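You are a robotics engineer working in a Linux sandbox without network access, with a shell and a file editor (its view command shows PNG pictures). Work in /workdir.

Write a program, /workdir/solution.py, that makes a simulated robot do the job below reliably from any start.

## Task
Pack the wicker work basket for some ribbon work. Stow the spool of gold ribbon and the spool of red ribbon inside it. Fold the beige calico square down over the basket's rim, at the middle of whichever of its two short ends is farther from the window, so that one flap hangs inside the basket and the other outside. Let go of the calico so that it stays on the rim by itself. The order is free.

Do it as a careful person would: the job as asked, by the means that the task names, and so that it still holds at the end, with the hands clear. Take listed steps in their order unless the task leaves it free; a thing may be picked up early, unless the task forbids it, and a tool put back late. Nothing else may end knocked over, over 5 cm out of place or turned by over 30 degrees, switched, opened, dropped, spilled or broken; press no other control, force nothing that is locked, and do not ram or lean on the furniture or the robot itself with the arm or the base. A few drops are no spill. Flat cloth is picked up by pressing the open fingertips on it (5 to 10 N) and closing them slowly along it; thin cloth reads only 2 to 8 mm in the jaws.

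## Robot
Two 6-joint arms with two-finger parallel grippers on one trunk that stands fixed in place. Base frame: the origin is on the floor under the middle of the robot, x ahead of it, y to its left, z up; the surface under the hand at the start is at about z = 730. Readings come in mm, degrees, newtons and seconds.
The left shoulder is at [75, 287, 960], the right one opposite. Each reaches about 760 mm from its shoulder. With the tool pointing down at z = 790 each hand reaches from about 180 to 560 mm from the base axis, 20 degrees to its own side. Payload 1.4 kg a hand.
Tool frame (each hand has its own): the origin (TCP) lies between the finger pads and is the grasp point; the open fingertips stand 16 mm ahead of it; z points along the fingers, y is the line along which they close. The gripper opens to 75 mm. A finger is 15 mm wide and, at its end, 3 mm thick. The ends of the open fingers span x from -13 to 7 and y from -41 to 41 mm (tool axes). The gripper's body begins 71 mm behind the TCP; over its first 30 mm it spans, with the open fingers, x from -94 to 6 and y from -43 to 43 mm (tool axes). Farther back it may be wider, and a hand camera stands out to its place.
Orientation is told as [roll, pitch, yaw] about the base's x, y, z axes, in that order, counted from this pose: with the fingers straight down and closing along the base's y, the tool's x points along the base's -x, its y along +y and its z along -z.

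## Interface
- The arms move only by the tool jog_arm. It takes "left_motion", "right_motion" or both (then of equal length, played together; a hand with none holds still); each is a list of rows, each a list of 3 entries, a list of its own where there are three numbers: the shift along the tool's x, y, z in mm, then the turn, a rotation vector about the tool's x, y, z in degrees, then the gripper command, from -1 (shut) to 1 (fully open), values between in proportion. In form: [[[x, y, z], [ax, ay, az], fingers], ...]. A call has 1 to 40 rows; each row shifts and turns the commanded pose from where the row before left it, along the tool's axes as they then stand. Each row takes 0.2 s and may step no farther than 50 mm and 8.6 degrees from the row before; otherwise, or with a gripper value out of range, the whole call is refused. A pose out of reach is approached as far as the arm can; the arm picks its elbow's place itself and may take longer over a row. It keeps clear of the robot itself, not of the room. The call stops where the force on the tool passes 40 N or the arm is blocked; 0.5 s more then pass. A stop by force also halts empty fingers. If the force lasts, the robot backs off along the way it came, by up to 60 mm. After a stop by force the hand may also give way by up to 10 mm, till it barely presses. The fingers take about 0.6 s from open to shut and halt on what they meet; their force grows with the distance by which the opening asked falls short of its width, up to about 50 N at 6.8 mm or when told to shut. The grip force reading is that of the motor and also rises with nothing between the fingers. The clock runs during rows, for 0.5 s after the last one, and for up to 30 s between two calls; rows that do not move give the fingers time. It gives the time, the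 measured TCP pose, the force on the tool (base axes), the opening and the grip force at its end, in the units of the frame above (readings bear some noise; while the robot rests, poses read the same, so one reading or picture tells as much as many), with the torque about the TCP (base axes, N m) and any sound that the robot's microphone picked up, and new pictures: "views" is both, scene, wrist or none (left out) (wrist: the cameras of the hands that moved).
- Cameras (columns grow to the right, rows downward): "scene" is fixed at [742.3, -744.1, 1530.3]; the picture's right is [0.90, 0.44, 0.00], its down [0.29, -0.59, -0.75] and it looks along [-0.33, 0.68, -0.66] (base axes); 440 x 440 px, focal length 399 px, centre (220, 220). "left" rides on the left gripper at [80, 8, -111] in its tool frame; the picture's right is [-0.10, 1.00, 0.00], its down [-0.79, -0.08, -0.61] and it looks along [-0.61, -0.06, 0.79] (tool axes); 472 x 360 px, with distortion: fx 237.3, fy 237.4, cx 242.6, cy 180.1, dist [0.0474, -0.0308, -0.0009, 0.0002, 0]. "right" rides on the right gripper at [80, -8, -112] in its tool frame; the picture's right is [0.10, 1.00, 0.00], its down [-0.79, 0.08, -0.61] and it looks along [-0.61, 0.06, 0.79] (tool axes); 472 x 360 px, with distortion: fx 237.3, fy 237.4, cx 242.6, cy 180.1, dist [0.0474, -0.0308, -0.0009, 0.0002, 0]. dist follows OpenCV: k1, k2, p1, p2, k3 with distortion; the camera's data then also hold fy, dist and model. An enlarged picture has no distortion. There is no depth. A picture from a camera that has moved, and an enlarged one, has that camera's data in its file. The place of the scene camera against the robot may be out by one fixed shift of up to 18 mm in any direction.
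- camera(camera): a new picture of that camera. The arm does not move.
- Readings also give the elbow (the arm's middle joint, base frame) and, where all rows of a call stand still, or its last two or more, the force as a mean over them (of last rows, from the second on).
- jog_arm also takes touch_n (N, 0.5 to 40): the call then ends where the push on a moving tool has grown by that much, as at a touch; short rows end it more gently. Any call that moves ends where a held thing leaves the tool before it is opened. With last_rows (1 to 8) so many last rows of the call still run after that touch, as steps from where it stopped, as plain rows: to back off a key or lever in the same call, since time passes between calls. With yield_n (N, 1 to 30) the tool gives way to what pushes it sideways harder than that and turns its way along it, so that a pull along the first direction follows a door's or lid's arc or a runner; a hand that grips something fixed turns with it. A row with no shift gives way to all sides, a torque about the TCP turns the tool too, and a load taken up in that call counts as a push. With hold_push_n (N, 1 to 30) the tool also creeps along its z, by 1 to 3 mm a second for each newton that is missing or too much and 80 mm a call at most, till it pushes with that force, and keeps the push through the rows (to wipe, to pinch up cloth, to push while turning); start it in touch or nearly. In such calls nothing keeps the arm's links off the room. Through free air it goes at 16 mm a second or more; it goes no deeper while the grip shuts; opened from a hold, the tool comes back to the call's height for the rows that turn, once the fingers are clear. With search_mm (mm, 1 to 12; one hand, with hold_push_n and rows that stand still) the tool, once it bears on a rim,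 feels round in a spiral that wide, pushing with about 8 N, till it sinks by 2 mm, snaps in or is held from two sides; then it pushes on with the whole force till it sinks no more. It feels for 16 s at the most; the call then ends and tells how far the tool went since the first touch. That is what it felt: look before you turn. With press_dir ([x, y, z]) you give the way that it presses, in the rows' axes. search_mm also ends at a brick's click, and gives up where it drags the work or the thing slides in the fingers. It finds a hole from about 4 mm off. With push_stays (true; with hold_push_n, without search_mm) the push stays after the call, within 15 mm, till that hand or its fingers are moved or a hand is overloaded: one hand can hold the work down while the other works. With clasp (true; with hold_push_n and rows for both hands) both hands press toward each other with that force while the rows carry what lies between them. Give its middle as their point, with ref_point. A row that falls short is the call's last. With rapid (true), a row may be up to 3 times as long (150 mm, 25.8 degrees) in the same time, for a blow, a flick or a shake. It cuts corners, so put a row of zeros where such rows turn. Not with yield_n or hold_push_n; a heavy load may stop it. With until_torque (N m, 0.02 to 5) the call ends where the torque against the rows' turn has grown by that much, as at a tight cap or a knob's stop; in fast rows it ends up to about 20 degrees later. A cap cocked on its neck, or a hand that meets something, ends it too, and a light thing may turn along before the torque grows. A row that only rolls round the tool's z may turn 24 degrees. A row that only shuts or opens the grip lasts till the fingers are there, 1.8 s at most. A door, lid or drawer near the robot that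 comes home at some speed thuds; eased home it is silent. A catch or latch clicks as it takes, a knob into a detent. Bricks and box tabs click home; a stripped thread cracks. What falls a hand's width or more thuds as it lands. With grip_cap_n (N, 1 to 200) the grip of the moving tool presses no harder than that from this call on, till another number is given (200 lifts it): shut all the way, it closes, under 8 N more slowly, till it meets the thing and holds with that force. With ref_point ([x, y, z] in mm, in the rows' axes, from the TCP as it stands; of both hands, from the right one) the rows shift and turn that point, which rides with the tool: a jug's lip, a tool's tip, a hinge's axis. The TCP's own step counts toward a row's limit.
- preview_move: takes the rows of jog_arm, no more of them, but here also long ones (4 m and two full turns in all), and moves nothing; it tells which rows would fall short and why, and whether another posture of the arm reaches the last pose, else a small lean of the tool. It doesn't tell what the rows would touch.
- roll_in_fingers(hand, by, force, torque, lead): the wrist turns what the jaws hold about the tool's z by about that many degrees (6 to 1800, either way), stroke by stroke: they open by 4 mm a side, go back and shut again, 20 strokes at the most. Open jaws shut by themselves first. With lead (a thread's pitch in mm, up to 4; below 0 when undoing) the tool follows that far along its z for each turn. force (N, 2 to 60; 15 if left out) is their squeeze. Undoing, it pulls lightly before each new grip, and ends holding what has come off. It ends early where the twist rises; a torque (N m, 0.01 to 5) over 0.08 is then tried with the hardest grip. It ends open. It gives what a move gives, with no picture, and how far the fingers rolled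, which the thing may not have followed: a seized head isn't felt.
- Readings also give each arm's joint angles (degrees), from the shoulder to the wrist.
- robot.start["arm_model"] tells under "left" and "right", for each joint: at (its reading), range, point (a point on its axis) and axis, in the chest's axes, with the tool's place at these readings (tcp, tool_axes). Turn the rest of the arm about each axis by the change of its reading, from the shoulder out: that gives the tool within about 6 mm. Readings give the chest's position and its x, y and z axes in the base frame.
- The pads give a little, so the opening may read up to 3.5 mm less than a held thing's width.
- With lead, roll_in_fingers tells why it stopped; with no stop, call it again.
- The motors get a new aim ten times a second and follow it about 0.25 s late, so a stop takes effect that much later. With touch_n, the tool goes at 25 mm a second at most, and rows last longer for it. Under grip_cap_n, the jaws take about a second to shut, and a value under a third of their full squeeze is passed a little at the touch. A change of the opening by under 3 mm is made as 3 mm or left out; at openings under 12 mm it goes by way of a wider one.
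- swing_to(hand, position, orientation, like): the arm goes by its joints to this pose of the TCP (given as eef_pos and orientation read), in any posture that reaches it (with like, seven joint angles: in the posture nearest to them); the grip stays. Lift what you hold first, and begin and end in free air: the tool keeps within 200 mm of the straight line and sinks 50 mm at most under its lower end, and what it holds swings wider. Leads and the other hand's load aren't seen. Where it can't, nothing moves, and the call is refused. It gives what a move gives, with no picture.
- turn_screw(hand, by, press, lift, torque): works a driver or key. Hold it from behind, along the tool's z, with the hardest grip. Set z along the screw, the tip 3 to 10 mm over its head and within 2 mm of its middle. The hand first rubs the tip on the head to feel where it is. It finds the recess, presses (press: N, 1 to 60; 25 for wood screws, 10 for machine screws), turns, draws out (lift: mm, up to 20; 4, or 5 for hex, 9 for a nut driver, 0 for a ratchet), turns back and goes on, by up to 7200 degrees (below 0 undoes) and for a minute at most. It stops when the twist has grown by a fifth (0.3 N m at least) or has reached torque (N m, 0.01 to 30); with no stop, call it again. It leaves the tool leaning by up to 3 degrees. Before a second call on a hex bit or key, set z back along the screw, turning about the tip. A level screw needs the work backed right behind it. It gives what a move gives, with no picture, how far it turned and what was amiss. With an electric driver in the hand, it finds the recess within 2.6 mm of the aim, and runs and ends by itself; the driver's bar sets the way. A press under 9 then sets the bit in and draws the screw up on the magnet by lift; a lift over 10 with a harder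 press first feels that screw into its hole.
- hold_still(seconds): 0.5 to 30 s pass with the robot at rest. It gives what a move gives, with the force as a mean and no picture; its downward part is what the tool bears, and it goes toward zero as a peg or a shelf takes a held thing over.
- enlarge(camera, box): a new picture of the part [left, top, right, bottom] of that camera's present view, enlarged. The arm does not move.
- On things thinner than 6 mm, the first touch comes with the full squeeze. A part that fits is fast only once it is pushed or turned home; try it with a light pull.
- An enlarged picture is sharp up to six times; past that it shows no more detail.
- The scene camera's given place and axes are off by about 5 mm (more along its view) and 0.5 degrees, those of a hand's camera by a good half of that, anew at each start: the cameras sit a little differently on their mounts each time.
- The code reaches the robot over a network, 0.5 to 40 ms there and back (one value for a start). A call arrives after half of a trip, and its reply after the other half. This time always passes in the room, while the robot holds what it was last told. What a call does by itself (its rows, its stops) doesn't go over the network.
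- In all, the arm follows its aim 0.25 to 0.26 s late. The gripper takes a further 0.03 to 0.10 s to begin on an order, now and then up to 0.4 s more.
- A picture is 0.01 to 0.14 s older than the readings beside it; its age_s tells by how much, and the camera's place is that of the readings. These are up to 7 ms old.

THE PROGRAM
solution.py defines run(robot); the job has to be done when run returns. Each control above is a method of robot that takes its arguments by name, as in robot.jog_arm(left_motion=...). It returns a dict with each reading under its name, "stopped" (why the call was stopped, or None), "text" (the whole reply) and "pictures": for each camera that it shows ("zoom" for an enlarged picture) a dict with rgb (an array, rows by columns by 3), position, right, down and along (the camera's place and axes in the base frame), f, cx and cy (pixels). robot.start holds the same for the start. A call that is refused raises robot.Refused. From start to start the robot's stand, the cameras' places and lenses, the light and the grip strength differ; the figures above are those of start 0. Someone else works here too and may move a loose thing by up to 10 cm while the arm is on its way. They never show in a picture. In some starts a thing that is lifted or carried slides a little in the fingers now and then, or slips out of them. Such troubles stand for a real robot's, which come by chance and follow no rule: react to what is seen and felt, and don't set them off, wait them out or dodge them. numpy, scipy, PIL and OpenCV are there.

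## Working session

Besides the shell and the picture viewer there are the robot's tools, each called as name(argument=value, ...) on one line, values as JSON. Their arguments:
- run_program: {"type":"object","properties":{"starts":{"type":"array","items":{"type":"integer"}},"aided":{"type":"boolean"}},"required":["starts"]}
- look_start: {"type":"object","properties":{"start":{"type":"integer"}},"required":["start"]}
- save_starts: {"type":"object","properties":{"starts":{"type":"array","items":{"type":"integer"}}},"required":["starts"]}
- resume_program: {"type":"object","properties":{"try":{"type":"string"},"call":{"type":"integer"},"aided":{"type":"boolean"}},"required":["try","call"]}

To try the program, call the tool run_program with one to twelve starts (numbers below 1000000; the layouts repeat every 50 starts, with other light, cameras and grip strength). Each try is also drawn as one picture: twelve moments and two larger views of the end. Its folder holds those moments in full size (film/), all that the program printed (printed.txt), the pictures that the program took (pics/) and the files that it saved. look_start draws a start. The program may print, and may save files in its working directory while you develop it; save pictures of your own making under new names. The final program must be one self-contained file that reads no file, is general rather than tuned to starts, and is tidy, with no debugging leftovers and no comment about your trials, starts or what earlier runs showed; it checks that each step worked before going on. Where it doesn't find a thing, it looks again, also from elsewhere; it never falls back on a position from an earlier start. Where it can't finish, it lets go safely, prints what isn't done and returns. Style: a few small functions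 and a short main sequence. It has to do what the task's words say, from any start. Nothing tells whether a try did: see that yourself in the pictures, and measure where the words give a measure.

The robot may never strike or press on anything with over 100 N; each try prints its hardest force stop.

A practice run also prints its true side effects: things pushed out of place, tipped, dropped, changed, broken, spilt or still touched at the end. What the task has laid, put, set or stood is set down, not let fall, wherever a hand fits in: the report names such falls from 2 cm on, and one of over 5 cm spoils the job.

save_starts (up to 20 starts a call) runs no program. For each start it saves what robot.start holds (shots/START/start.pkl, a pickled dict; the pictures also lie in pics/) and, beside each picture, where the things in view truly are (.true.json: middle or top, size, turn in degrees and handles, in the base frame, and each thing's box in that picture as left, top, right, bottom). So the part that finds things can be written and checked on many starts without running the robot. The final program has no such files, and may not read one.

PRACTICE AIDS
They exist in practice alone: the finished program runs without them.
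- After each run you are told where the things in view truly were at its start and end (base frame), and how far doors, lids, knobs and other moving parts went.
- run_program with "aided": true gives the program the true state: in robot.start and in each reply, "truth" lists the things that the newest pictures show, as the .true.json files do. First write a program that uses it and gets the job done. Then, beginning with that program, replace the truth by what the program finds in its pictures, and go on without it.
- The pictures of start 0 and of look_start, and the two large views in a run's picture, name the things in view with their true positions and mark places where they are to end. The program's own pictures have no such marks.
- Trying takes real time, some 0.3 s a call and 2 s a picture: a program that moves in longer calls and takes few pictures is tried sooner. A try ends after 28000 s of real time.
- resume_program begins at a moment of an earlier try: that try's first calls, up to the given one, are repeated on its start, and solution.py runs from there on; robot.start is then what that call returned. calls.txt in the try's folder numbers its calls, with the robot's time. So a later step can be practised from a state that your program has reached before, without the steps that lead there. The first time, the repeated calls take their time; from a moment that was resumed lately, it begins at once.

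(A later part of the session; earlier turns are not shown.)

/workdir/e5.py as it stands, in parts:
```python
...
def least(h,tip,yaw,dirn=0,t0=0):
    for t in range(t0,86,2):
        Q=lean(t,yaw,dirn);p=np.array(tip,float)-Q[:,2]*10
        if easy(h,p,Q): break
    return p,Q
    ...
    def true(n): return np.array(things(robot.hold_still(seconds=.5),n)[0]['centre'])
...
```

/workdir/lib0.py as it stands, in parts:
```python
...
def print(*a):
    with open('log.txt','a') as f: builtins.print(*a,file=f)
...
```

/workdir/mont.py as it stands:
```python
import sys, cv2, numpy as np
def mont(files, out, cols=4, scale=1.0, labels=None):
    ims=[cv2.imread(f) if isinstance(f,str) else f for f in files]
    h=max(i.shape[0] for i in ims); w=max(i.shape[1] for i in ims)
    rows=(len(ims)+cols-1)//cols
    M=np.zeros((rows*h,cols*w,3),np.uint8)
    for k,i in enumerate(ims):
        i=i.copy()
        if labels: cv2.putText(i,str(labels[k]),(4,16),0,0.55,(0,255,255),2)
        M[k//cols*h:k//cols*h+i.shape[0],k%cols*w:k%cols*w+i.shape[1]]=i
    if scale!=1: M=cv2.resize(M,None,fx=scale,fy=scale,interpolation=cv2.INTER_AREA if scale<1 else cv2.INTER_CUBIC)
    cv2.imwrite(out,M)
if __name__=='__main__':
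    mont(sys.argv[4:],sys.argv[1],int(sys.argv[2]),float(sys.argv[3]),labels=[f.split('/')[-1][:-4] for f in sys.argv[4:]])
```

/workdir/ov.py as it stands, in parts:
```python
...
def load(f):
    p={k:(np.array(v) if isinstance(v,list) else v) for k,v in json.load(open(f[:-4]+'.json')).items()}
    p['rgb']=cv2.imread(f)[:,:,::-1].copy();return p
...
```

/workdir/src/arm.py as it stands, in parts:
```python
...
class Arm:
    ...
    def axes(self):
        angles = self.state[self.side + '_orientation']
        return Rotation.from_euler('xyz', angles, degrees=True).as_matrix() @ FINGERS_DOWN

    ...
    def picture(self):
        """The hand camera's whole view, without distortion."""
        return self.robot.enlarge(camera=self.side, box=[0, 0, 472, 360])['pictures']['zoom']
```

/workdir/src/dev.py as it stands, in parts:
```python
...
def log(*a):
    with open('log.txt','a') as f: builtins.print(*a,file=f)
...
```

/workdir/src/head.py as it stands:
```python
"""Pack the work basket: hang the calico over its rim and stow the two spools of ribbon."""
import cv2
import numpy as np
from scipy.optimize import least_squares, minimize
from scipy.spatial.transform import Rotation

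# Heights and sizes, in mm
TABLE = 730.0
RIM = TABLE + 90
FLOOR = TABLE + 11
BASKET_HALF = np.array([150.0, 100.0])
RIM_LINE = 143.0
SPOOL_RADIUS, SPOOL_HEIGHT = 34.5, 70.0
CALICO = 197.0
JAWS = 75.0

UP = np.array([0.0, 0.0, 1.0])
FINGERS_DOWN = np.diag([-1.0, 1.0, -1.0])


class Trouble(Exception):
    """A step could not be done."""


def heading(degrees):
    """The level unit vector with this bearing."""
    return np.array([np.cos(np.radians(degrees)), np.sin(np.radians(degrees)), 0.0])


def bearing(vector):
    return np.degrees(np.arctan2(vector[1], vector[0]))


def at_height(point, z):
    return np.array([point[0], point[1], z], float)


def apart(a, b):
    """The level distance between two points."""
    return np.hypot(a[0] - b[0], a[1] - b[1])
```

```bash
cd /workdir && for f in runs/014_start*/log.txt; do grep -hE '^   [A-Z]|START|Error' $f | grep -v DOWN | cut -c1-150; grep -E '^   cloth' $f | tail -1; grep -E '^   basket' $f | uniq | tr -d '\n'; echo; grep -vE '\]  $|^   | pic |START' $f | cut -c1-250; done
```

```text
START 0
   PINCH 1.7 1.7 drift 5.2 roll 7.4 0.1 cloth moved [23.  0.  1.] 752.0 free 147
   RIM 10.7 20.0
   GRIP 67.5 32 [([606.0, -193.0, 765.0], 0), ([640.0, -85.0, 765.0], 0)]
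   LEFT [537.96804831  46.54054929 811.        ] [([539.0, 45.0, 774.0], 2), ([640.0, -85.0, 765.0], 0)]
   GRIP 67.9 40 [([640.0, -84.0, 765.0], 0)]
   LEFT [469.05449109  99.16816933 811.        ] [([539.0, 45.0, 774.0], 2), ([465.0, 95.0, 773.0], 0)]
   RIM 14.0 20.0
   HOME [-9.  5.  0.] 2.0
   cloth [ 10.  -4. 782.] [[1, -2, 749], [-8, -78, 730], [40, -81, 742], [55, 46, 740]] 0.29 827.0 basket [696.0, 65.0, 775.0] 2.0
   basket [705.0, 60.0, 775.0] 0.0   basket [522.0, 74.0, 775.0] 2.0   basket [522.0, 73.0, 775.0] 2.0   basket [696.0, 65.0, 775.0] 2.0
START 11
   PINCH 1.6 1.6 drift 9.3 roll 7.2 0.6 cloth moved [22.  2.  1.] 751.0 free 152
   RIM 13.6 0.0
   GRIP 68.0 32 [([556.0, -89.0, 765.0], 0), ([590.0, 15.0, 765.0], 0)]
   LEFT [443.01027949 136.02185949 811.        ] [([446.0, 146.0, 774.0], 2), ([590.0, 15.0, 765.0], 0)]
   GRIP 66.0 57 [([446.0, 146.0, 774.0], 2), ([627.0, 69.0, 765.0], 0)]
   LEFT [374.6382365  196.42555017 811.        ] [([426.0, 151.0, 774.0], 2), ([591.0, 35.0, 765.0], 0)]
   RIM 12.8 0.0
   HOME [  0. -20.   0.] -4.0
   cloth [  7.  19. 782.] [[8, 47, 738], [-29, -36, 731], [29, -62, 743], [33, 19, 740]] 0.26 826.0 basket [655.0, 140.0, 776.0] -4.0
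   basket [655.0, 160.0, 775.0] 0.0   basket [430.0, 165.0, 775.0] -4.0   basket [424.0, 164.0, 775.0] -5.0   basket [406.0, 173.0, 775.0] -6.0   basket [655.0, 140.0, 776.0] -4.0
119 move<arrive<stow r t 115.6 n 4 [604.4, 49.4, 822.1] [2.2, -63.1, 30.2] F [1.1, 0.5, 0.4] w 74.8 0.1 q [32, 56, 0, 79, -19, 89, 1] stopped in row 4 (right hand): the arm was blocked (hand on something outside); the commanded pose is now the measur
129 move<stow r t 125.3 n 9 [600.1, 45.9, 808.2] [-0.7, -49.8, 33.4] F [0.2, 1.6, 0.1] w 32.0 0.0 q [32, 61, 0, 63, 5, 90, 0] stopped in row 6 (right hand): the held thing left the tool; the commanded pose is now the measured one 
START 2
   PINCH 0.0 0.0 drift 5.1 roll 7.1 0.1 cloth moved [15. -2.  0.] 743.0 free 158
   PINCH 1.4 1.4 drift 4.7 roll 7.4 0.3 cloth moved [19. -6.  2.] 758.0 free 148
   RIM 11.2 9.0
   GRIP 68.3 32 [([555.0, -190.0, 765.0], 0), ([590.0, -85.0, 765.0], 0)]
   LEFT [540.51403625  39.25333368 811.        ] [([537.0, 40.0, 774.0], 2), ([590.0, -85.0, 765.0], 0)]
   GRIP 68.3 32 [([538.0, 41.0, 774.0], 2), ([591.0, -78.0, 765.0], 0)]
   LEFT [477.53667097  99.6830967  811.        ] [([538.0, 41.0, 774.0], 2), ([475.0, 110.0, 773.0], 0)]
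   RIM 11.5 9.0
   HOME [ -7. -12.   0.] -4.0
   cloth [ 11. -15. 784.] [[-11, 8, 731], [-3, -33, 779], [55, -47, 739], [14, -54, 752]] 0.21 830.0 basket [648.0, 48.0, 775.0] -4.0
   basket [655.0, 60.0, 775.0] 0.0   basket [527.0, 68.0, 775.0] -3.0   basket [528.0, 69.0, 775.0] -3.0   basket [648.0, 48.0, 775.0] -4.0
START 3
   PINCH 0.0 0.0 drift 11.5 roll 6.9 1.1 cloth moved [1. 0. 1.] 745.0 free 175
   PINCH 1.6 1.6 drift 10.0 roll 6.8 0.7 cloth moved [9. 4. 1.] 744.0 free 163
   RIM 16.4 0.0
   GRIP 67.5 32 [([510.0, -96.0, 765.0], 0), ([540.0, 15.0, 765.0], 0)]
   LEFT [443.0136765  152.49356439 811.        ] [([449.0, 140.0, 774.0], 2), ([540.0, 15.0, 765.0], 0)]
   GRIP 67.1 32 [([449.0, 140.0, 774.0], 2), ([547.0, 12.0, 765.0], 0)]
   LEFT [375.53667097 205.6830967  811.        ] [([449.0, 140.0, 774.0], 2), ([383.0, 206.0, 773.0], 0)]
   RIM 16.0 0.0
   HOME [-5. -8.  0.] 0.0
   cloth [  0.   7. 782.] [[1, 66, 731], [-9, -49, 731], [25, -77, 755], [19, 72, 749]] 0.31 828.0 basket [600.0, 152.0, 775.0] 0.0
   basket [605.0, 160.0, 775.0] 0.0   basket [429.0, 181.0, 775.0] -2.0   basket [426.0, 175.0, 775.0] -3.0   basket [600.0, 152.0, 775.0] 0.0
START 4
   PINCH 1.6 1.6 drift 8.6 roll 6.5 0.0 cloth moved [21.  1.  1.] 752.0 free 149
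   RIM 9.9 13.0
   GRIP 68.4 32 [([605.0, -141.0, 765.0], 0), ([640.0, -35.0, 765.0], 0)]
   LEFT [502.50904805  90.74247844 811.        ] [([586.0, -140.0, 766.0], 2), ([640.0, -35.0, 765.0], 0)]
   GRIP 68.4 32 [([586.0, -138.0, 766.0], 2), ([640.0, -35.0, 765.0], 0)]
   LEFT [436.49658723 147.9032606  811.        ] [([433.0, 156.0, 774.0], 2), ([640.0, -35.0, 765.0], 0)]
   RIM 10.1 13.0
   HOME [-6. -3.  0.] 0.0
   cloth [  9.   5. 782.] [[5, 22, 746], [-18, -70, 731], [33, -77, 741], [49, 55, 740]] 0.28 827.0 basket [699.0, 107.0, 775.0] 0.0
   basket [705.0, 110.0, 775.0] 0.0   basket [488.0, 119.0, 775.0] -1.0   basket [699.0, 107.0, 775.0] 0.0
76 move<stow r t 87.5 n 9 [574.8, -152.3, 899.8] [-0.2, -30.4, 16.2] F [-3.6, -1.5, -1.1] w 42.9 0.0 q [16, 43, 0, 65, 40, 90, 0] stopped in row 9 (right hand): the held thing left the tool; the commanded pose is now the measured one 
START 7
   PINCH 1.6 1.6 drift 8.7 roll 7.2 0.6 cloth moved [18.  4.  1.] 750.0 free 152
   RIM 15.0 2.0
   GRIP 67.4 32 [([556.0, -142.0, 765.0], 0), ([590.0, -35.0, 765.0], 0)]
   LEFT [498.50904805 102.74247844 811.        ] [([498.0, 103.0, 774.0], 2), ([590.0, -35.0, 765.0], 0)]
   GRIP 68.0 34 [([498.0, 103.0, 774.0], 2), ([590.0, -35.0, 765.0], 0)]
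   LEFT [432.49658723 158.9032606  811.        ] [([498.0, 103.0, 774.0], 2), ([430.0, 159.0, 773.0], 0)]
   RIM 14.8 2.0
   HOME [-3.  0.  0.] 1.0
   cloth [  4.  -9. 781.] [[7, -5, 731], [-15, -77, 731], [29, -75, 738], [24, -14, 754]] 0.2 826.0 basket [652.0, 110.0, 775.0] 1.0
   basket [655.0, 110.0, 775.0] 0.0   basket [484.0, 131.0, 775.0] -1.0   basket [484.0, 130.0, 775.0] -1.0   basket [652.0, 110.0, 775.0] 1.0
```

```bash
cd /workdir && cat > tr.py <<'EOF'
import sys,pickle,glob
last=None
for f in sorted(glob.glob(sys.argv[1]+'/p*.pkl')):
    d=pickle.load(open(f,'rb'))
    S=[(t['name'][-6:],[int(v) for v in t['centre']],t.get('tilt')) for t in d.get('truth',[]) if t['name'] in('ribbon spool','work basket')]
    if S!=last and len(S)==3: print(f[-7:-4],d['tag'][:25],S);last=S
EOF
python3 tr.py runs/014_start11 | sed -n 5,14p; grep -E '^1(0[6-9]|1[0-9]) m' runs/014_start11/log.txt | cut -c1-120; grep -E '^7[0-6] ' runs/014_start4/log.txt | grep -v pic | cut -c1-120; python3 - <<'EOF'
import pickle,glob,cv2,re
from mont import mont
ims=[];L=[]
for rx,idx in(('scene_zoom<drape',0),('picture<drape',0),('scene_zoom<find_basket$',-1)):
  for run in sorted(glob.glob('runs/014_start*')):
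    F=[f for f in sorted(glob.glob(run+'/p*.pkl')) if re.match(rx,pickle.load(open(f,'rb'))['tag'])]
    im=pickle.load(open(F[idx],'rb'))['pic']['rgb'][:,:,::-1].copy()
    if im.shape[1]==472: im=im[0:260,106:366]
    ims.append(cv2.resize(im,(260,260),interpolation=cv2.INTER_AREA));L.append(run.split('start')[-1])
mont(ims,'view/a.png',6,1,L)
EOF
```

```text
031 picture<stow [(' spool', [527, -102, 868], 2), ('basket', [430, 165, 775], 0), (' spool', [590, 15, 765], 0)]
034 picture<stow [(' spool', [430, 131, 880], 1), ('basket', [430, 165, 775], 0), (' spool', [590, 15, 765], 0)]
035 scene_zoom<stow [(' spool', [444, 145, 774], 1), ('basket', [430, 165, 775], 0), (' spool', [590, 15, 765], 0)]
037 picture<stow [(' spool', [446, 146, 774], 2), ('basket', [430, 165, 775], 0), (' spool', [590, 15, 765], 0)]
042 picture<stow [(' spool', [446, 146, 774], 2), ('basket', [430, 165, 775], 0), (' spool', [619, 52, 765], 0)]
044 truth<where<stow [(' spool', [446, 146, 774], 2), ('basket', [430, 165, 775], 0), (' spool', [620, 54, 765], 0)]
045 scene_zoom<stow [(' spool', [446, 146, 774], 2), ('basket', [430, 165, 775], 0), (' spool', [623, 57, 765], 0)]
046 picture<stow [(' spool', [446, 146, 774], 2), ('basket', [430, 165, 775], 0), (' spool', [630, 66, 765], 0)]
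056 truth<stow [(' spool', [446, 146, 774], 2), ('basket', [430, 165, 775], 0), (' spool', [627, 69, 765], 0)]
057 picture<stow [(' spool', [440, 144, 774], 2), ('basket', [424, 164, 775], 0), (' spool', [591, 35, 765], 0)]
110 move<stow r t 107.2 n 2 [557.5, 17.5, 882.0] [-0.1, -56.6, 32.7] F [8.2, 3.9, -1.3] w 74.8 0.1 q [32, 39, 0, 90, -6,
112 move<arrive<stow r t 108.5 n 4 [580.2, 34.6, 852.6] [-0.1, -56.8, 32.9] F [-6.5, -5.3, 2.4] w 74.8 0.0 q [32, 48, 0,
113 move<arrive<stow r t 109.5 n 2 [584.5, 37.4, 846.2] [0.0, -57.0, 32.7] F [-5.8, -4.6, 2.1] w 74.8 0.0 q [32, 49, 0, 
116 move<arrive<stow r t 111.2 n 6 [600.7, 47.5, 817.8] [0.3, -60.9, 32.3] F [-4.2, -2.7, 4.0] w 74.8 0.0 q [32, 56, 0, 
117 move<arrive<stow r t 112.5 n 4 [600.6, 47.7, 816.5] [0.6, -61.4, 32.0] F [0.2, 0.1, 5.6] w 74.8 0.0 q [32, 56, 0, 79
118 move<arrive<stow r t 113.8 n 4 [600.3, 47.1, 815.7] [0.6, -61.2, 32.0] F [-0.9, -1.0, 7.0] w 74.8 0.1 q [32, 56, 0, 
119 move<arrive<stow r t 115.6 n 4 [604.4, 49.4, 822.1] [2.2, -63.1, 30.2] F [1.1, 0.5, 0.4] w 74.8 0.1 q [32, 56, 0, 79
71 move<arrive<stow r t 81.5 n 6 [601.3, -144.2, 796.2] [0.0, -32.1, 15.9] F [-5.4, -2.2, 0.8] w 74.9 0.0 q [16, 55, 0, 
73 fingers<stow r t 83.3 n 3 [601.7, -143.9, 796.5] [-0.2, -31.6, 16.3] F [-4.7, -1.8, 0.7] w 68.4 15.9 q [16, 55, 0, 67
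74 fingers<stow r t 84.2 n 2 [601.7, -143.9, 796.5] [-0.3, -31.6, 16.3] F [-4.7, -0.3, 1.1] w 68.4 15.7 q [16, 55, 0, 67
76 move<stow r t 87.5 n 9 [574.8, -152.3, 899.8] [-0.2, -30.4, 16.2] F [-3.6, -1.5, -1.1] w 42.9 0.0 q [16, 43, 0, 65, 4
```

View /workdir/view/a.png

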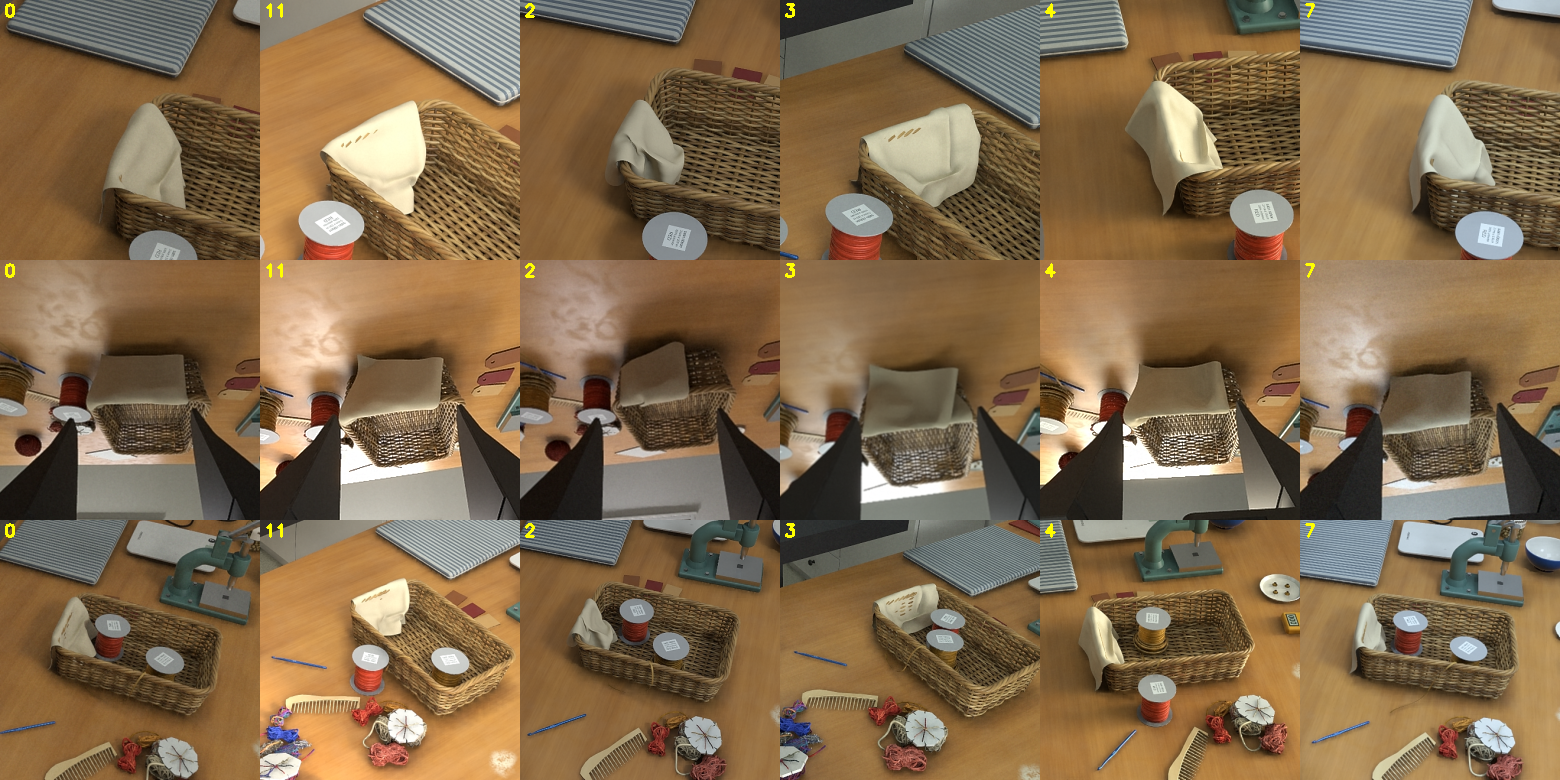

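```bash
cd /workdir
cat > stat1.py <<'EOF'
import pickle,json,numpy as np,cv2
np.set_printoptions(precision=2,suppress=True,linewidth=150)
def proj(pic,P):
    d=np.atleast_2d(P)-pic['position']
    return np.c_[pic['cx']+pic['f']*(d@pic['right'])/(d@pic['along']),pic['cy']+pic['f']*(d@pic['down'])/(d@pic['along'])]
R={}
for i in range(60):
    s=pickle.load(open(f'shots/{i}/start.pkl','rb'));pic=s['pictures']['scene']
    b=np.array([t for t in json.load(open(f'shots/{i}/pics/000_scene.true.json'))['things'] if t['name']=='work basket'][0]['centre'])*[1,1,0]
    L=np.log(pic['rgb'].astype(np.float32)+8);g=L[...,1]
    tex=cv2.GaussianBlur(np.abs(g-cv2.GaussianBlur(g,(0,0),1.5)),(0,0),1.5)
    Lb=np.log(cv2.GaussianBlur(pic['rgb'].astype(np.float32),(0,0),1)+8)
    F=np.dstack([Lb[...,0]-Lb[...,1],Lb[...,1]-Lb[...,2],Lb[...,1],tex])
    def med(c,h):
        P=b+c+np.random.uniform(-1,1,(200,3))*h;uv=np.clip(np.int32(proj(pic,P)),0,439);return np.median(F[uv[:,1],uv[:,0]],0)
    t=med([-280,-150,730],[70,60,0]);R.setdefault('table',[]).append(t);t=t*[1,1,1,0]
    e=np.array(pic['position'])-b-[-80,-200,0];e[2]=0;e/=np.linalg.norm(e)
    for n,c,h in [('wicker',[0,0,820],[130,80,0]),('calico',[-295,41,731],[60,60,0]),('flange',[-65,-145,800],[26,26,0]),('red',np.array([-65,-145,760])+26*e,[6,6,6]),('gold',np.array([-99,-253,760])+26*e,[6,6,6]),('comb',[-29,-258,732],[5,5,0]),('board',[-280,430,750],[50,50,0]),('farTable',[220,0,730],[30,60,0])]:
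        R.setdefault(n,[]).append(med(np.array(c),h)-t)
for n,v in R.items(): print(n.ljust(9),*np.percentile(v,[2,15,50,85,98],axis=0).T)
EOF
python3 stat1.py
```

```text
table     [0.2  0.27 0.31 0.35 0.43] [0.39 0.46 0.52 0.55 0.61] [4.54 4.68 4.76 4.88 4.98] [0.01 0.01 0.01 0.01 0.02]
wicker    [-0.11 -0.1  -0.09 -0.07 -0.03] [-0.16 -0.13 -0.09 -0.07 -0.03] [-0.41 -0.38 -0.31 -0.26 -0.19] [0.12 0.15 0.18 0.27 0.37]
calico    [-0.3  -0.29 -0.28 -0.26 -0.25] [-0.4  -0.38 -0.36 -0.33 -0.29] [0.24 0.3  0.36 0.4  0.45] [0.   0.01 0.01 0.01 0.01]
flange    [-0.35 -0.35 -0.34 -0.32 -0.26] [-0.55 -0.53 -0.51 -0.48 -0.39] [0.24 0.32 0.35 0.38 0.42] [0.04 0.06 0.07 0.11 0.13]
red       [-0.3   0.03  0.59  0.66  0.72] [-0.5  -0.35 -0.13 -0.07 -0.02] [-1.22 -1.08 -0.73 -0.36  0.32] [0.08 0.12 0.15 0.23 0.45]
gold      [-0.15 -0.03  0.01  0.04  0.11] [-0.25  0.07  0.24  0.35  0.41] [-0.73 -0.6  -0.25 -0.06  0.25] [0.08 0.09 0.18 0.27 0.43]
comb      [-0.18 -0.17 -0.12 -0.07  0.  ] [-0.25 -0.21 -0.17 -0.1   0.05] [-0.28 -0.08  0.04  0.24  0.4 ] [0.08 0.11 0.18 0.24 0.36]
board     [-0.4  -0.39 -0.37 -0.35 -0.13] [-0.57 -0.54 -0.52 -0.49 -0.14] [-0.84  0.07  0.16  0.21  0.3 ] [0.05 0.08 0.14 0.23 0.28]
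farTable  [-0.09 -0.03 -0.02 -0.    0.02] [-0.21 -0.05  0.02  0.05  0.09] [-0.23  0.06  0.13  0.19  0.22] [0.01 0.01 0.01 0.01 0.11]
```

```bash
cd /workdir && cat > src/see.py <<'EOF'

# ---------------------------------------------------------------- reading pictures

def project(picture, points):
    """Pixels of base-frame points; those behind the camera fall far outside the picture."""
    rays = np.asarray(points) - picture['position']
    depth = np.maximum(rays @ picture['along'], 1e-3)
    return np.stack([picture['cx'] + picture['f'] * (rays @ picture['right']) / depth,
                     picture['cy'] + picture['f'] * (rays @ picture['down']) / depth], -1)


def blur(image, sigma):
    return cv2.GaussianBlur(image, (0, 0), sigma)


def ramp(values, zero, one):
    return np.clip((values - zero) / (one - zero), 0, 1)


def tints(rgb):
    """Red over green, green over blue and brightness, as logarithms."""
    return np.log(rgb + 8) @ np.float32([[1, 0, 0], [-1, 1, 1], [0, -1, 0]])


def grain(brightness, sigma):
    return blur(np.abs(brightness - blur(brightness, sigma)), sigma)


def wood_tint(picture):
    """The table's tint in this picture: it stands in for the light and the camera's colour cast."""
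    tint = tints(blur(np.float32(picture['rgb']), 1))
    wood = (tint[..., 0] > 0.12) & (tint[..., 1] > 0.28) & (grain(tint[..., 2], 3) < 0.02)
    return np.median(tint[wood], 0) if wood.sum() > 200 else np.float32([0.31, 0.52, 4.76])


class View:
    """A picture redrawn on the level plane through a centre, with its colours told against the table's."""

    def __init__(self, picture, centre, half, scale=2.0):
        self.eye, self.centre, self.scale = np.array(picture['position']), np.array(centre, float), scale
        self.middle = int(half / scale)
        self.size = 2 * self.middle + 1
        self.points = self.place(np.dstack(np.meshgrid(np.arange(self.size), np.arange(self.size))))
        pixels = np.float32(project(picture, self.points))
        self.seen = ((pixels >= 0) & (pixels <= np.array(picture['rgb'].shape[1::-1]) - 1)).all(-1)
        rgb = cv2.remap(np.float32(picture['rgb']), np.clip(pixels, -1, 5000), None, cv2.INTER_LINEAR,
                        borderMode=cv2.BORDER_REPLICATE)
        self.grain = grain(tints(rgb)[..., 2], 3.5 / scale)
        self.tint = tints(blur(rgb, 0.8)) - wood_tint(picture)

    def place(self, cells):
        """Base-frame points of cells of the view."""
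        offset = (np.asarray(cells, float) - self.middle) * self.scale
        return self.centre + np.concatenate([offset, 0 * offset[..., :1]], -1)

    def cells(self, points):
        """Where base-frame points of any height show in the view."""
        rays = np.asarray(points) - self.eye
        on_plane = self.eye + rays * (self.centre[2] - self.eye[2]) / np.minimum(rays[..., 2:], -1)
        return (on_plane - self.centre)[..., :2] / self.scale + self.middle

    def silhouette(self, points):
        """The share of each cell that a convex body with these corners covers."""
        hull = cv2.convexHull(np.int32(np.clip(self.cells(points), -5000, 5000) * 16))
        return cv2.fillConvexPoly(np.zeros((self.size, self.size), np.uint8), hull, 255, cv2.LINE_AA, 4) / np.float32(255)

    def like(self, red, yellow, spread):
        """How well each cell has this tint, from 0 to 1."""
        distance = np.hypot(self.tint[..., 0] - red, 0.8 * (self.tint[..., 1] - yellow))
        return ramp(distance, 1.5 * spread, 0.75 * spread) * self.seen

    def stuff(self, name):
        """How well each cell looks like the named stuff, from 0 to 1."""
        red, yellow, bright = self.tint.transpose(2, 0, 1)
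        return self.seen * {
            'wood': lambda: self.like(0, 0, 0.13) * ramp(self.grain, 0.09, 0.03),
            'wicker': lambda: self.like(-0.08, -0.08, 0.15) * ramp(self.grain, 0.03, 0.09),
            'calico': lambda: self.like(-0.26, -0.32, 0.09) * ramp(bright, -0.9, -0.6) * ramp(self.grain, 0.1, 0.05),
            'flange': lambda: self.like(-0.34, -0.51, 0.13) * ramp(bright, -0.8, -0.4),
            'red': lambda: ramp(red - yellow, 0.3, 0.5) * ramp(red, 0.1, 0.25),
            'gold': lambda: ramp(yellow - red, 0.08, 0.2) * ramp(yellow, -0.05, 0.1),
        }[name]()


def best_fit(misfit, start, steps):
    """The parameters near start at which misfit is least."""
    simplex = np.vstack([start, start + np.diag(steps)])
    return minimize(misfit, start, method='Nelder-Mead',
                    options=dict(initial_simplex=simplex, xatol=0.2, fatol=np.inf)).x


def stamp(image, pattern):
    """The mean of the image under the pattern, for the pattern centred on every cell."""
    return cv2.filter2D(np.float32(image), -1, np.float32(pattern / (pattern.sum() + 1)), borderType=cv2.BORDER_CONSTANT)


def peak(view, scores):
    row, column = np.unravel_index(np.argmax(scores), scores.shape)
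    return scores[row, column], view.place([column, row])


class Basket:
    """The basket by the middle of its rim and the bearing of its long axis, away from the robot."""

    def __init__(self, centre, yaw):
        self.centre, self.yaw = at_height(centre, RIM), (yaw + 90) % 180 - 90
        self.axes = np.array([heading(self.yaw), heading(self.yaw + 90), UP])

    def point(self, along, across=0.0, up=0.0):
        return self.centre + np.array([along, across, up]) @ self.axes

    def outside(self, points):
        """The level distance of points from the rim's outer edge; below zero within it."""
        beyond = np.abs((np.asarray(points) - self.centre) @ self.axes[:2].T) - BASKET_HALF + CORNER
        return np.linalg.norm(np.maximum(beyond, 0), axis=-1) + np.minimum(beyond.max(-1), 0) - CORNER

    def corners(self):
        turn = np.radians(np.arange(5, 360, 10))
        round_ = np.c_[np.cos(turn), np.sin(turn)]
        rings = [np.c_[np.sign(round_) * (BASKET_HALF - CORNER) + (CORNER - inset) * round_, 0 * turn + up]
                 for inset, up in ((3, -1), (0, -7), (18, TABLE - RIM))]
        return self.centre + np.vstack(rings) @ self.axes


def basket_in(picture, around, half):
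    """Fits the basket's outline to the wicker in a picture. Gives how well it fits, and the basket."""
    view = View(picture, at_height(around, RIM), half)
    wicker, wood = view.stuff('wicker'), view.stuff('wood')
    evidence = wicker - wood
    trials = [(*peak(view, stamp(evidence, view.silhouette(Basket(view.centre, yaw).corners()))), yaw)
              for yaw in range(-90, 90, 15)]
    _, centre, yaw = max(trials, key=lambda trial: trial[0])
    fit = best_fit(lambda p: -np.vdot(evidence, view.silhouette(Basket(p[:2], p[2]).corners())),
                   np.r_[centre[:2], yaw], [10, 10, 6])
    basket = Basket(fit[:2], fit[2])
    cover = view.silhouette(basket.corners())
    return np.vdot(wicker - 3 * wood, cover) / (cover.sum() + 1), basket


def circle(centre, axis, radius):
    turn = np.radians(np.arange(0, 360, 15))[:, None]
    first = np.cross(axis, [0.6, 0, 0.8])
    first /= np.linalg.norm(first)
    return centre + radius * (np.cos(turn) * first + np.sin(turn) * np.cross(axis, first))


def spool_sketch(view, centre, axis):
    """What shows of a spool's flanges, of its ribbon and of the ground round it."""
    toward = axis * np.sign(axis @ (view.eye - centre)) * SPOOL_HEIGHT / 2
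    near, far = (view.silhouette(circle(centre + end, axis, SPOOL_RADIUS)) for end in (toward, -toward))
    ribbon = view.silhouette(np.vstack([circle(centre + end, axis, 26) for end in (toward, -toward)])) * (1 - near)
    whole = np.maximum(ribbon, np.maximum(near, far))
    around = cv2.dilate(whole, np.ones((11, 11))) - cv2.dilate(whole, np.ones((3, 3)))
    return np.maximum(near, 0.3 * far * (1 - ribbon)), ribbon, around


def spool_in(picture, colour, around, half, axes, base=TABLE):
    """Seeks a spool with its axis along any of axes. Gives how well it fits, its middle and its axis."""
    view = View(picture, at_height(around, base + SPOOL_HEIGHT / 2), half)
    grey, wound = view.stuff('flange'), view.stuff(colour)
    trials = []
    for axis in axes:
        flanges, ribbon, ground = spool_sketch(view, view.centre, axis)
        fits = stamp(grey, flanges) * np.sqrt(np.abs(stamp(wound, ribbon))) * (1 - stamp(np.maximum(grey, wound), ground))
        trials.append((*peak(view, fits), axis))
    return max(trials, key=lambda trial: trial[0])


def flange_in(picture, top):
    """Fits a circle to the edge of a spool's top near the given point. Gives how well, and its middle."""
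    view = View(picture, top, 90, scale=1.0)
    disc = [view.silhouette(circle(view.centre, UP, radius)) for radius in (31, 38, 46)]
    grey = view.stuff('flange')
    _, guess = peak(view, stamp(grey, disc[0]) - 0.7 * stamp(grey, disc[2] - disc[1]))
    colours = np.float32(view.tint * [1, 1, 0.4])

    def edge(p):
        rings = np.float32([view.cells(circle(at_height(p, top[2]), UP, p[2] + out)) for out in (-5, -2, 2)])
        deep, inner, outer = cv2.remap(colours, rings, None, cv2.INTER_LINEAR)
        return np.mean(np.tanh(np.linalg.norm(outer - inner, axis=1) / 0.3)
                       - np.tanh(np.linalg.norm(inner - deep, axis=1) / 0.3))

    fit = max((best_fit(lambda p: -edge(p), np.r_[guess[:2], radius], [2, 2, 1.5]) for radius in (31, 34.5, 38)), key=edge)
    return edge(fit), view.eye + (at_height(fit, top[2]) - view.eye) * SPOOL_RADIUS / fit[2]


def calico_in(picture, around, half):
    """The points of the largest patch of calico, taken as lying at the height of around."""
    view = View(picture, around, half)
    mask = cv2.morphologyEx(np.uint8(view.stuff('calico') > 0.5), cv2.MORPH_OPEN, np.ones((5, 5)))
    mask = cv2.morphologyEx(mask, cv2.MORPH_CLOSE, np.ones((5, 5)))
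    count, labels, stats, _ = cv2.connectedComponentsWithStats(mask)
    return view.points[labels == 1 + np.argmax(stats[1:, cv2.CC_STAT_AREA])] if count > 1 else np.empty((0, 3))

EOF
sed -i 's/^RIM_LINE = 143.0/CORNER = 36.0\nRIM_LINE = 143.0/' src/head.py
cat > ev.py <<'EOF'
import pickle,json,glob,time,re,numpy as np,cv2
from mont import mont
exec(open('src/head.py').read());exec(open('src/see.py').read())
np.set_printoptions(precision=2,suppress=True,linewidth=170)
def shot(i):
    s=pickle.load(open(f'shots/{i}/start.pkl','rb'))
    b=np.array([t for t in json.load(open(f'shots/{i}/pics/000_scene.true.json'))['things'] if t['name']=='work basket'][0]['centre'])*[1,1,0]
    return s['pictures']['scene'],b
def pics(run,rx):
    for r in sorted(glob.glob(run)):
        for f in sorted(glob.glob(r+'/p*.pkl')):
            d=pickle.load(open(f,'rb'))
            if re.search(rx,d['cam']+':'+d['tag']): d['name']=r.split('/')[-1].replace('_start','_')+':'+f[-7:-4];yield d
def true(d,n): return [t for t in d.get('truth',[]) if t['name']==n]
def pct(n,v): print(n.ljust(12),*np.percentile(np.array(v,float),[0,5,50,95,100],axis=0).T)
def viz(view):
    im=np.dstack([view.stuff('flange')+view.stuff('calico')*.5,view.stuff('wicker')*.7+view.stuff('calico')+view.stuff('gold'),view.stuff('wood')*.3+view.stuff('red')+view.stuff('gold')])
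    return np.uint8(np.clip(im,0,1)*255)[::-1].copy()
EOF
cat > ev1.py <<'EOF'
from ev import *
E={};t0=time.time();W=np.array([560,0,0.]);ims=[]
for i in range(60):
    pic,b=shot(i)
    q,B=basket_in(pic,W,480);E.setdefault('basket',[]).append([q,*(B.centre-b)[:2],B.yaw])
    for c,o in(('gold',[-99,-253]),('red',[-65,-145])):
        q,p,a=spool_in(pic,c,W,480,[UP]);e=p[:2]-b[:2]-o;E.setdefault(c,[]).append([q,*e])
        if np.abs(e).max()>30: print(i,c,q,e)
    P=calico_in(pic,at_height(W,TABLE),480)-b-[-295,41,0]
    E.setdefault('calico',[]).append([len(P)*4/197**2,*np.percentile(P[:,0],[1,99]),np.percentile(P[:,1],[2,98]).mean()])
    if i in(0,3,8,10,33,41): ims.append(viz(View(pic,at_height(W,800),480)))
for n,v in E.items(): pct(n,v)
print(time.time()-t0);mont(ims,'view/a.png',3,.9)
EOF
python3 ev1.py
```

```text
6 gold 0.5346345 [ -4. -31.]
12 red 0.23220223 [ 104. -253.]
32 gold 0.12393395 [372. 327.]
33 red 0.32963645 [-312. -383.]
40 gold 0.64845246 [-18. -31.]
47 red 0.2749622 [ 124. -261.]
basket       [-0.26  0.22  0.75  0.92  0.94] [-20.3  -16.95   0.04  13.19  22.4 ] [-32.68 -15.36   1.79  22.19  28.78] [-2.04 -1.51  0.01  2.07  2.82]
gold         [0.12 0.47 0.6  0.67 0.75] [-22. -18.   0.  16. 372.] [-31.  -21.   -3.   13.1 327. ]
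red          [0.23 0.34 0.73 0.84 0.85] [-312.   -16.2    0.    20.3  124. ] [-383.   -40.2    0.    19.1   29. ]
calico       [0.72 0.92 1.18 1.97 2.3 ] [-328.  -316.4 -246.   -87.7  -74. ] [-174.  -166.  -142.   108.2  118. ] [-447.   -393.15    5.5   103.1   147.  ]
21.44402813911438
```

View /workdir/view/a.png

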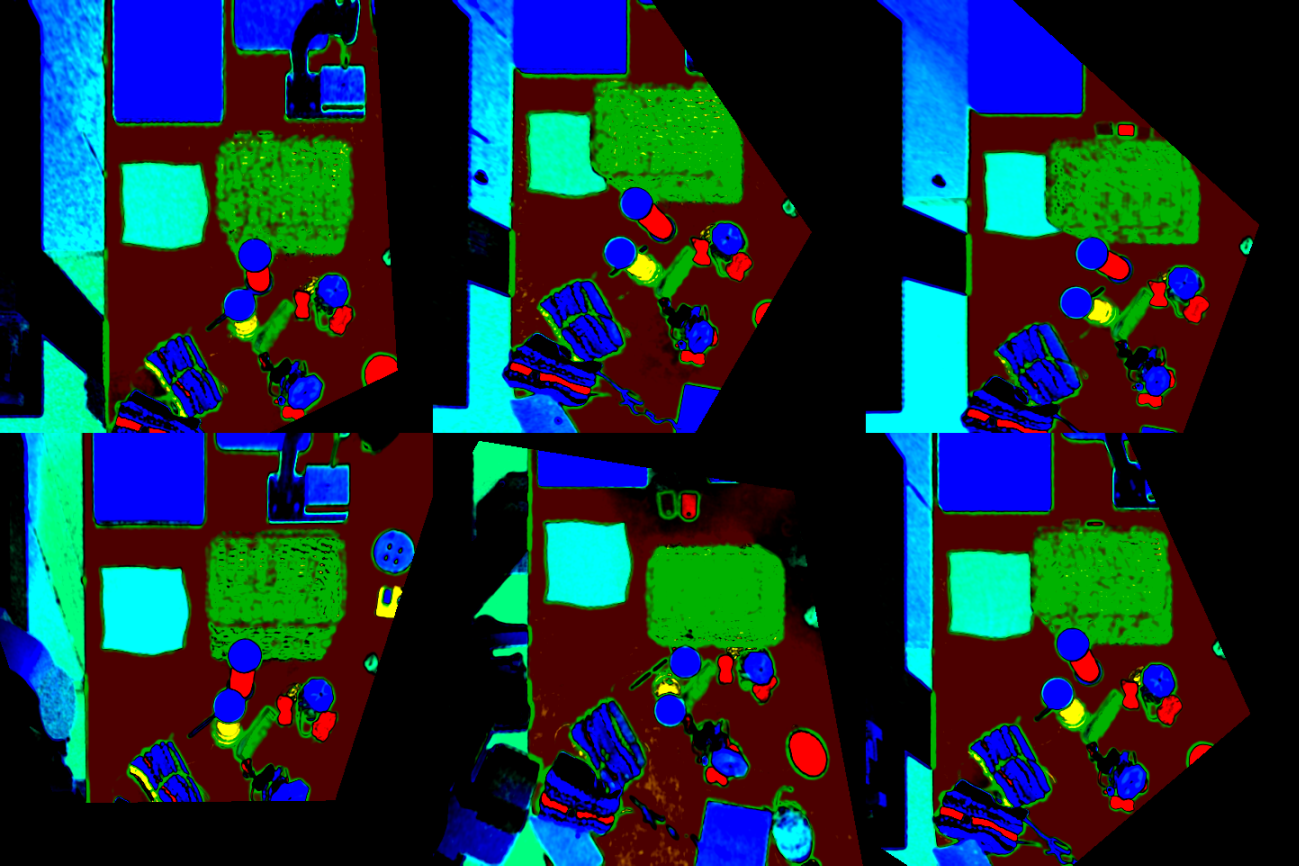

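```bash
cd /workdir && cat > ev2.py <<'EOF'
from ev import *
ims=[]
for run in sorted(glob.glob('runs/014*')):
    o=[];h=[];f=[];g=[]
    for d in pics(run,'.'):
        B=true(d,'work basket');pic=d['pic']
        if 'find_basket' in d['tag'] and 'zoom' in d['tag'] or 'picture<slide' in d['tag']:
            b=B[0];q,F=basket_in(pic,np.array(b['centre'])+[20,-15,0],280);e=F.point(-143)-Basket(b['centre'],b['yaw']).point(-143)
            (o if d['cam']=='scene' else h).append(f"{q:.1f}:{e[0]:.0f},{e[1]:.0f},{F.yaw-b['yaw']:.0f}")
        if d['tag']=='scene_zoom<stow' or d['tag']=='picture<stow':
            tcp=np.array(d['right_eef_pos']);S=[np.array(t['centre'])+[0,0,35] for t in true(d,'ribbon spool') if t['centre'][2]<767]
            if not S or d['right_gripper_width']<74: continue
            s=min(S,key=lambda s:apart(s,tcp))
            if d['cam']=='scene':
                if d['right_eef_pos'][0]>300: continue
                q,p=flange_in(pic,s+[15,10,0]);eye=np.array(pic['position']);p=eye+(p-eye)*(800-eye[2])/(p-eye)[2];f.append(f"{q:.1f}:{(p-s)[0]:.0f},{(p-s)[1]:.0f}")
            elif apart(s,tcp)<100 and tcp[2]>825:
                q,p=flange_in(pic,s+[15,10,0]);u=heading(bearing(s-[60,-300,0]));e=p-s
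                g.append(f"{tcp[2]-800:.0f}|{q:.1f}:{e@u:.0f},{np.cross(u,e)[2]:.0f},{e[2]:.0f}")
    print(run[-7:],'\n scene',*o,'\n hand',*h,'\n sceneflange',*f,'\n handflange',*g)
EOF
python3 ev2.py
```

```text
Traceback (most recent call last):
  File "/workdir/ev2.py", line 11, in <module>
    tcp=np.array(d['right_eef_pos']);S=[np.array(t['centre'])+[0,0,35] for t in true(d,'ribbon spool') if t['centre'][2]<767]
                 ~^^^^^^^^^^^^^^^^^
KeyError: 'right_eef_pos'
```

```bash
cd /workdir && python3 - <<'EOF'
s=open('ev2.py').read()
s=s.replace("tcp=np.array(d['right_eef_pos']);","tcp=np.array(pic['position'])+np.array(pic['along'])*(136 if d['cam']!='scene' else 1000);")
s=s.replace("if not S or d['right_gripper_width']<74: continue","if not S: continue").replace("                if d['right_eef_pos'][0]>300: continue\n","                s=min(S,key=lambda s:np.linalg.norm(project(pic,s)-220))\n                if np.linalg.norm(project(pic,s)-220)>60: continue\n")
s=s.replace("apart(s,tcp)<100 and tcp[2]>825","apart(s,tcp)<100 and 825<tcp[2]<895")
open('ev2.py','w').write(s)
EOF
python3 ev2.py
```

```text
_start0 
 scene 0.9:8,-4,0 0.9:8,-4,0 0.8:6,-4,0 0.8:5,-4,0 0.4:8,-10,1 0.4:7,-7,1 0.7:8,-1,-0 0.7:8,-3,0 0.6:6,-3,-0 
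 hand 0.5:-27,-24,0 0.1:63,121,-74 
 sceneflange 0.9:7,-4 0.9:7,-3 
 handflange 90|0.7:-0,1,-2 52|0.7:-2,1,-1 50|0.7:-1,1,-2
start11 
 scene 0.9:-18,3,-0 0.9:-18,3,-0 0.8:-17,1,0 0.8:-17,1,1 0.7:-21,4,-1 0.4:-20,-0,-0 0.7:-22,3,-0 0.6:-21,3,-0 0.7:-17,1,0 
 hand 0.4:64,86,-78 0.4:-28,-9,3 
 sceneflange 0.9:-19,-1 0.9:-19,0 0.9:-34,-19 0.9:-19,1 
 handflange 91|0.8:0,-4,-20 49|0.8:3,-3,-17 50|0.2:-42,-8,-7 86|0.3:-42,0,-5 50|0.3:-23,-7,-7 26|0.1:29,-32,0
_start2 
 scene 0.9:-16,19,0 1.0:-16,20,-0 0.9:-16,18,0 0.9:-17,20,-0 0.6:-17,13,3 0.5:-17,13,3 0.7:-17,16,2 0.7:-17,16,2 0.7:-15,17,1 
 hand 0.5:-11,-39,19 0.2:62,135,-71 
 sceneflange 0.9:-16,16 0.9:-16,18 
 handflange 91|0.7:-1,4,-16 49|0.8:-0,1,-13 50|0.7:-0,-1,-12
_start3 
 scene 0.9:-6,15,-1 0.9:-6,14,-1 0.7:-6,15,-1 0.7:-5,14,-1 0.7:-6,12,1 0.5:-6,13,1 0.6:-7,13,1 0.6:-6,13,1 0.6:-6,13,0 
 hand 0.4:67,84,-76 0.3:59,101,-68 
 sceneflange 0.9:-9,13 0.9:-8,13 
 handflange 91|0.7:6,5,4 50|0.7:5,7,0 49|0.6:6,9,1
_start4 
 scene 0.9:3,32,-1 0.9:4,32,-1 0.8:6,31,-1 0.8:7,27,-0 0.4:-23,19,1 0.3:28,-84,46 0.8:3,24,1 0.7:2,22,1 0.8:6,30,-1 
 hand 0.5:-5,-35,9 0.3:52,156,-72 
 sceneflange 0.9:0,18 0.9:1,19 
 handflange 90|0.7:-0,-4,-15 51|0.7:0,-3,-12 45|0.6:9,-3,-16
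_start7 
 scene 0.9:6,14,-0 0.9:5,13,0 0.8:5,13,0 0.8:5,15,-0 0.4:4,17,-0 0.4:3,18,-0 0.7:3,18,-0 0.7:3,18,-0 0.7:5,16,-1 
 hand 0.5:62,86,-69 0.3:-6,-18,-1 
 sceneflange 0.9:4,12 0.9:5,13 
 handflange 89|0.7:6,1,-6 49|0.7:5,-0,-5 95|0.7:6,1,-5 51|0.7:6,1,-4
```

```bash
cd /workdir
cat > ev3.py <<'EOF'
from ev import *
R=[];ims=[]
for run in sorted(glob.glob('runs/014*')):
    d=next(pics(run,'scene_zoom<find_basket'));b=true(d,'work basket')[0];pic=d['pic']
    v=View(pic,at_height(b['centre'],RIM),280);E=v.stuff('wicker')-v.stuff('wood');q,F=basket_in(pic,b['centre'],280)
    turn=np.radians(np.arange(5,360,10));r=np.c_[np.cos(turn),np.sin(turn)]
    def pts(p):
        return F.centre+np.r_[p[:2],0]+np.vstack([np.c_[np.sign(r)*(p[2:4]-p[4])+(p[4]-i)*r,0*turn+u] for i,u in((3,-1),(0,-7),(p[5],-90))])@F.axes
    p=np.array([0,0,150,100,36,18.])
    for k in range(2): p=best_fit(lambda p:-np.vdot(E,v.silhouette(pts(p))),p,[3,3,3,3,6,6])
    print(run[-7:],p,np.array(pic['position']))
    im=pic['rgb'][:,:,::-1].copy();cv2.polylines(im,[cv2.convexHull(np.int32(project(pic,F.corners())))],True,(0,255,0),1);ims.append(im[60:380])
for run in sorted(glob.glob('runs/014*')):
    d=list(pics(run,'picture<stow'))[3];ims.append(d['pic']['rgb'][0:260,76:396,::-1].copy())
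mont(ims[:6:2]+ims[7:12:2][:0]+[ims[1],ims[4]][1:]+[ims[i] for i in(6,7,9,10)],'view/a.png',4,.9)
EOF
python3 ev3.py
```

```text
_start0 [  0.4    0.84 148.77  98.88  33.26  16.57] [ 742.3 -744.1 1530.3]
start11 [ -0.16  -0.33 152.3   99.66  38.62  17.77] [1234.8 -674.9 1655.1]
_start2 [  0.17   1.87 150.24  99.9   36.02  14.63] [ 691.8 -674.8 1599.5]
_start3 [  0.75  -0.62 151.8  100.14  31.53  19.36] [1047.3 -465.1 1353.7]
_start4 [  0.35   1.12 153.1  100.18  36.08  13.62] [ 339.4 -951.3 1812.1]
_start7 [ -0.01   3.18 149.29  96.51  35.17  12.83] [ 602.9 -756.6 1501.9]
```

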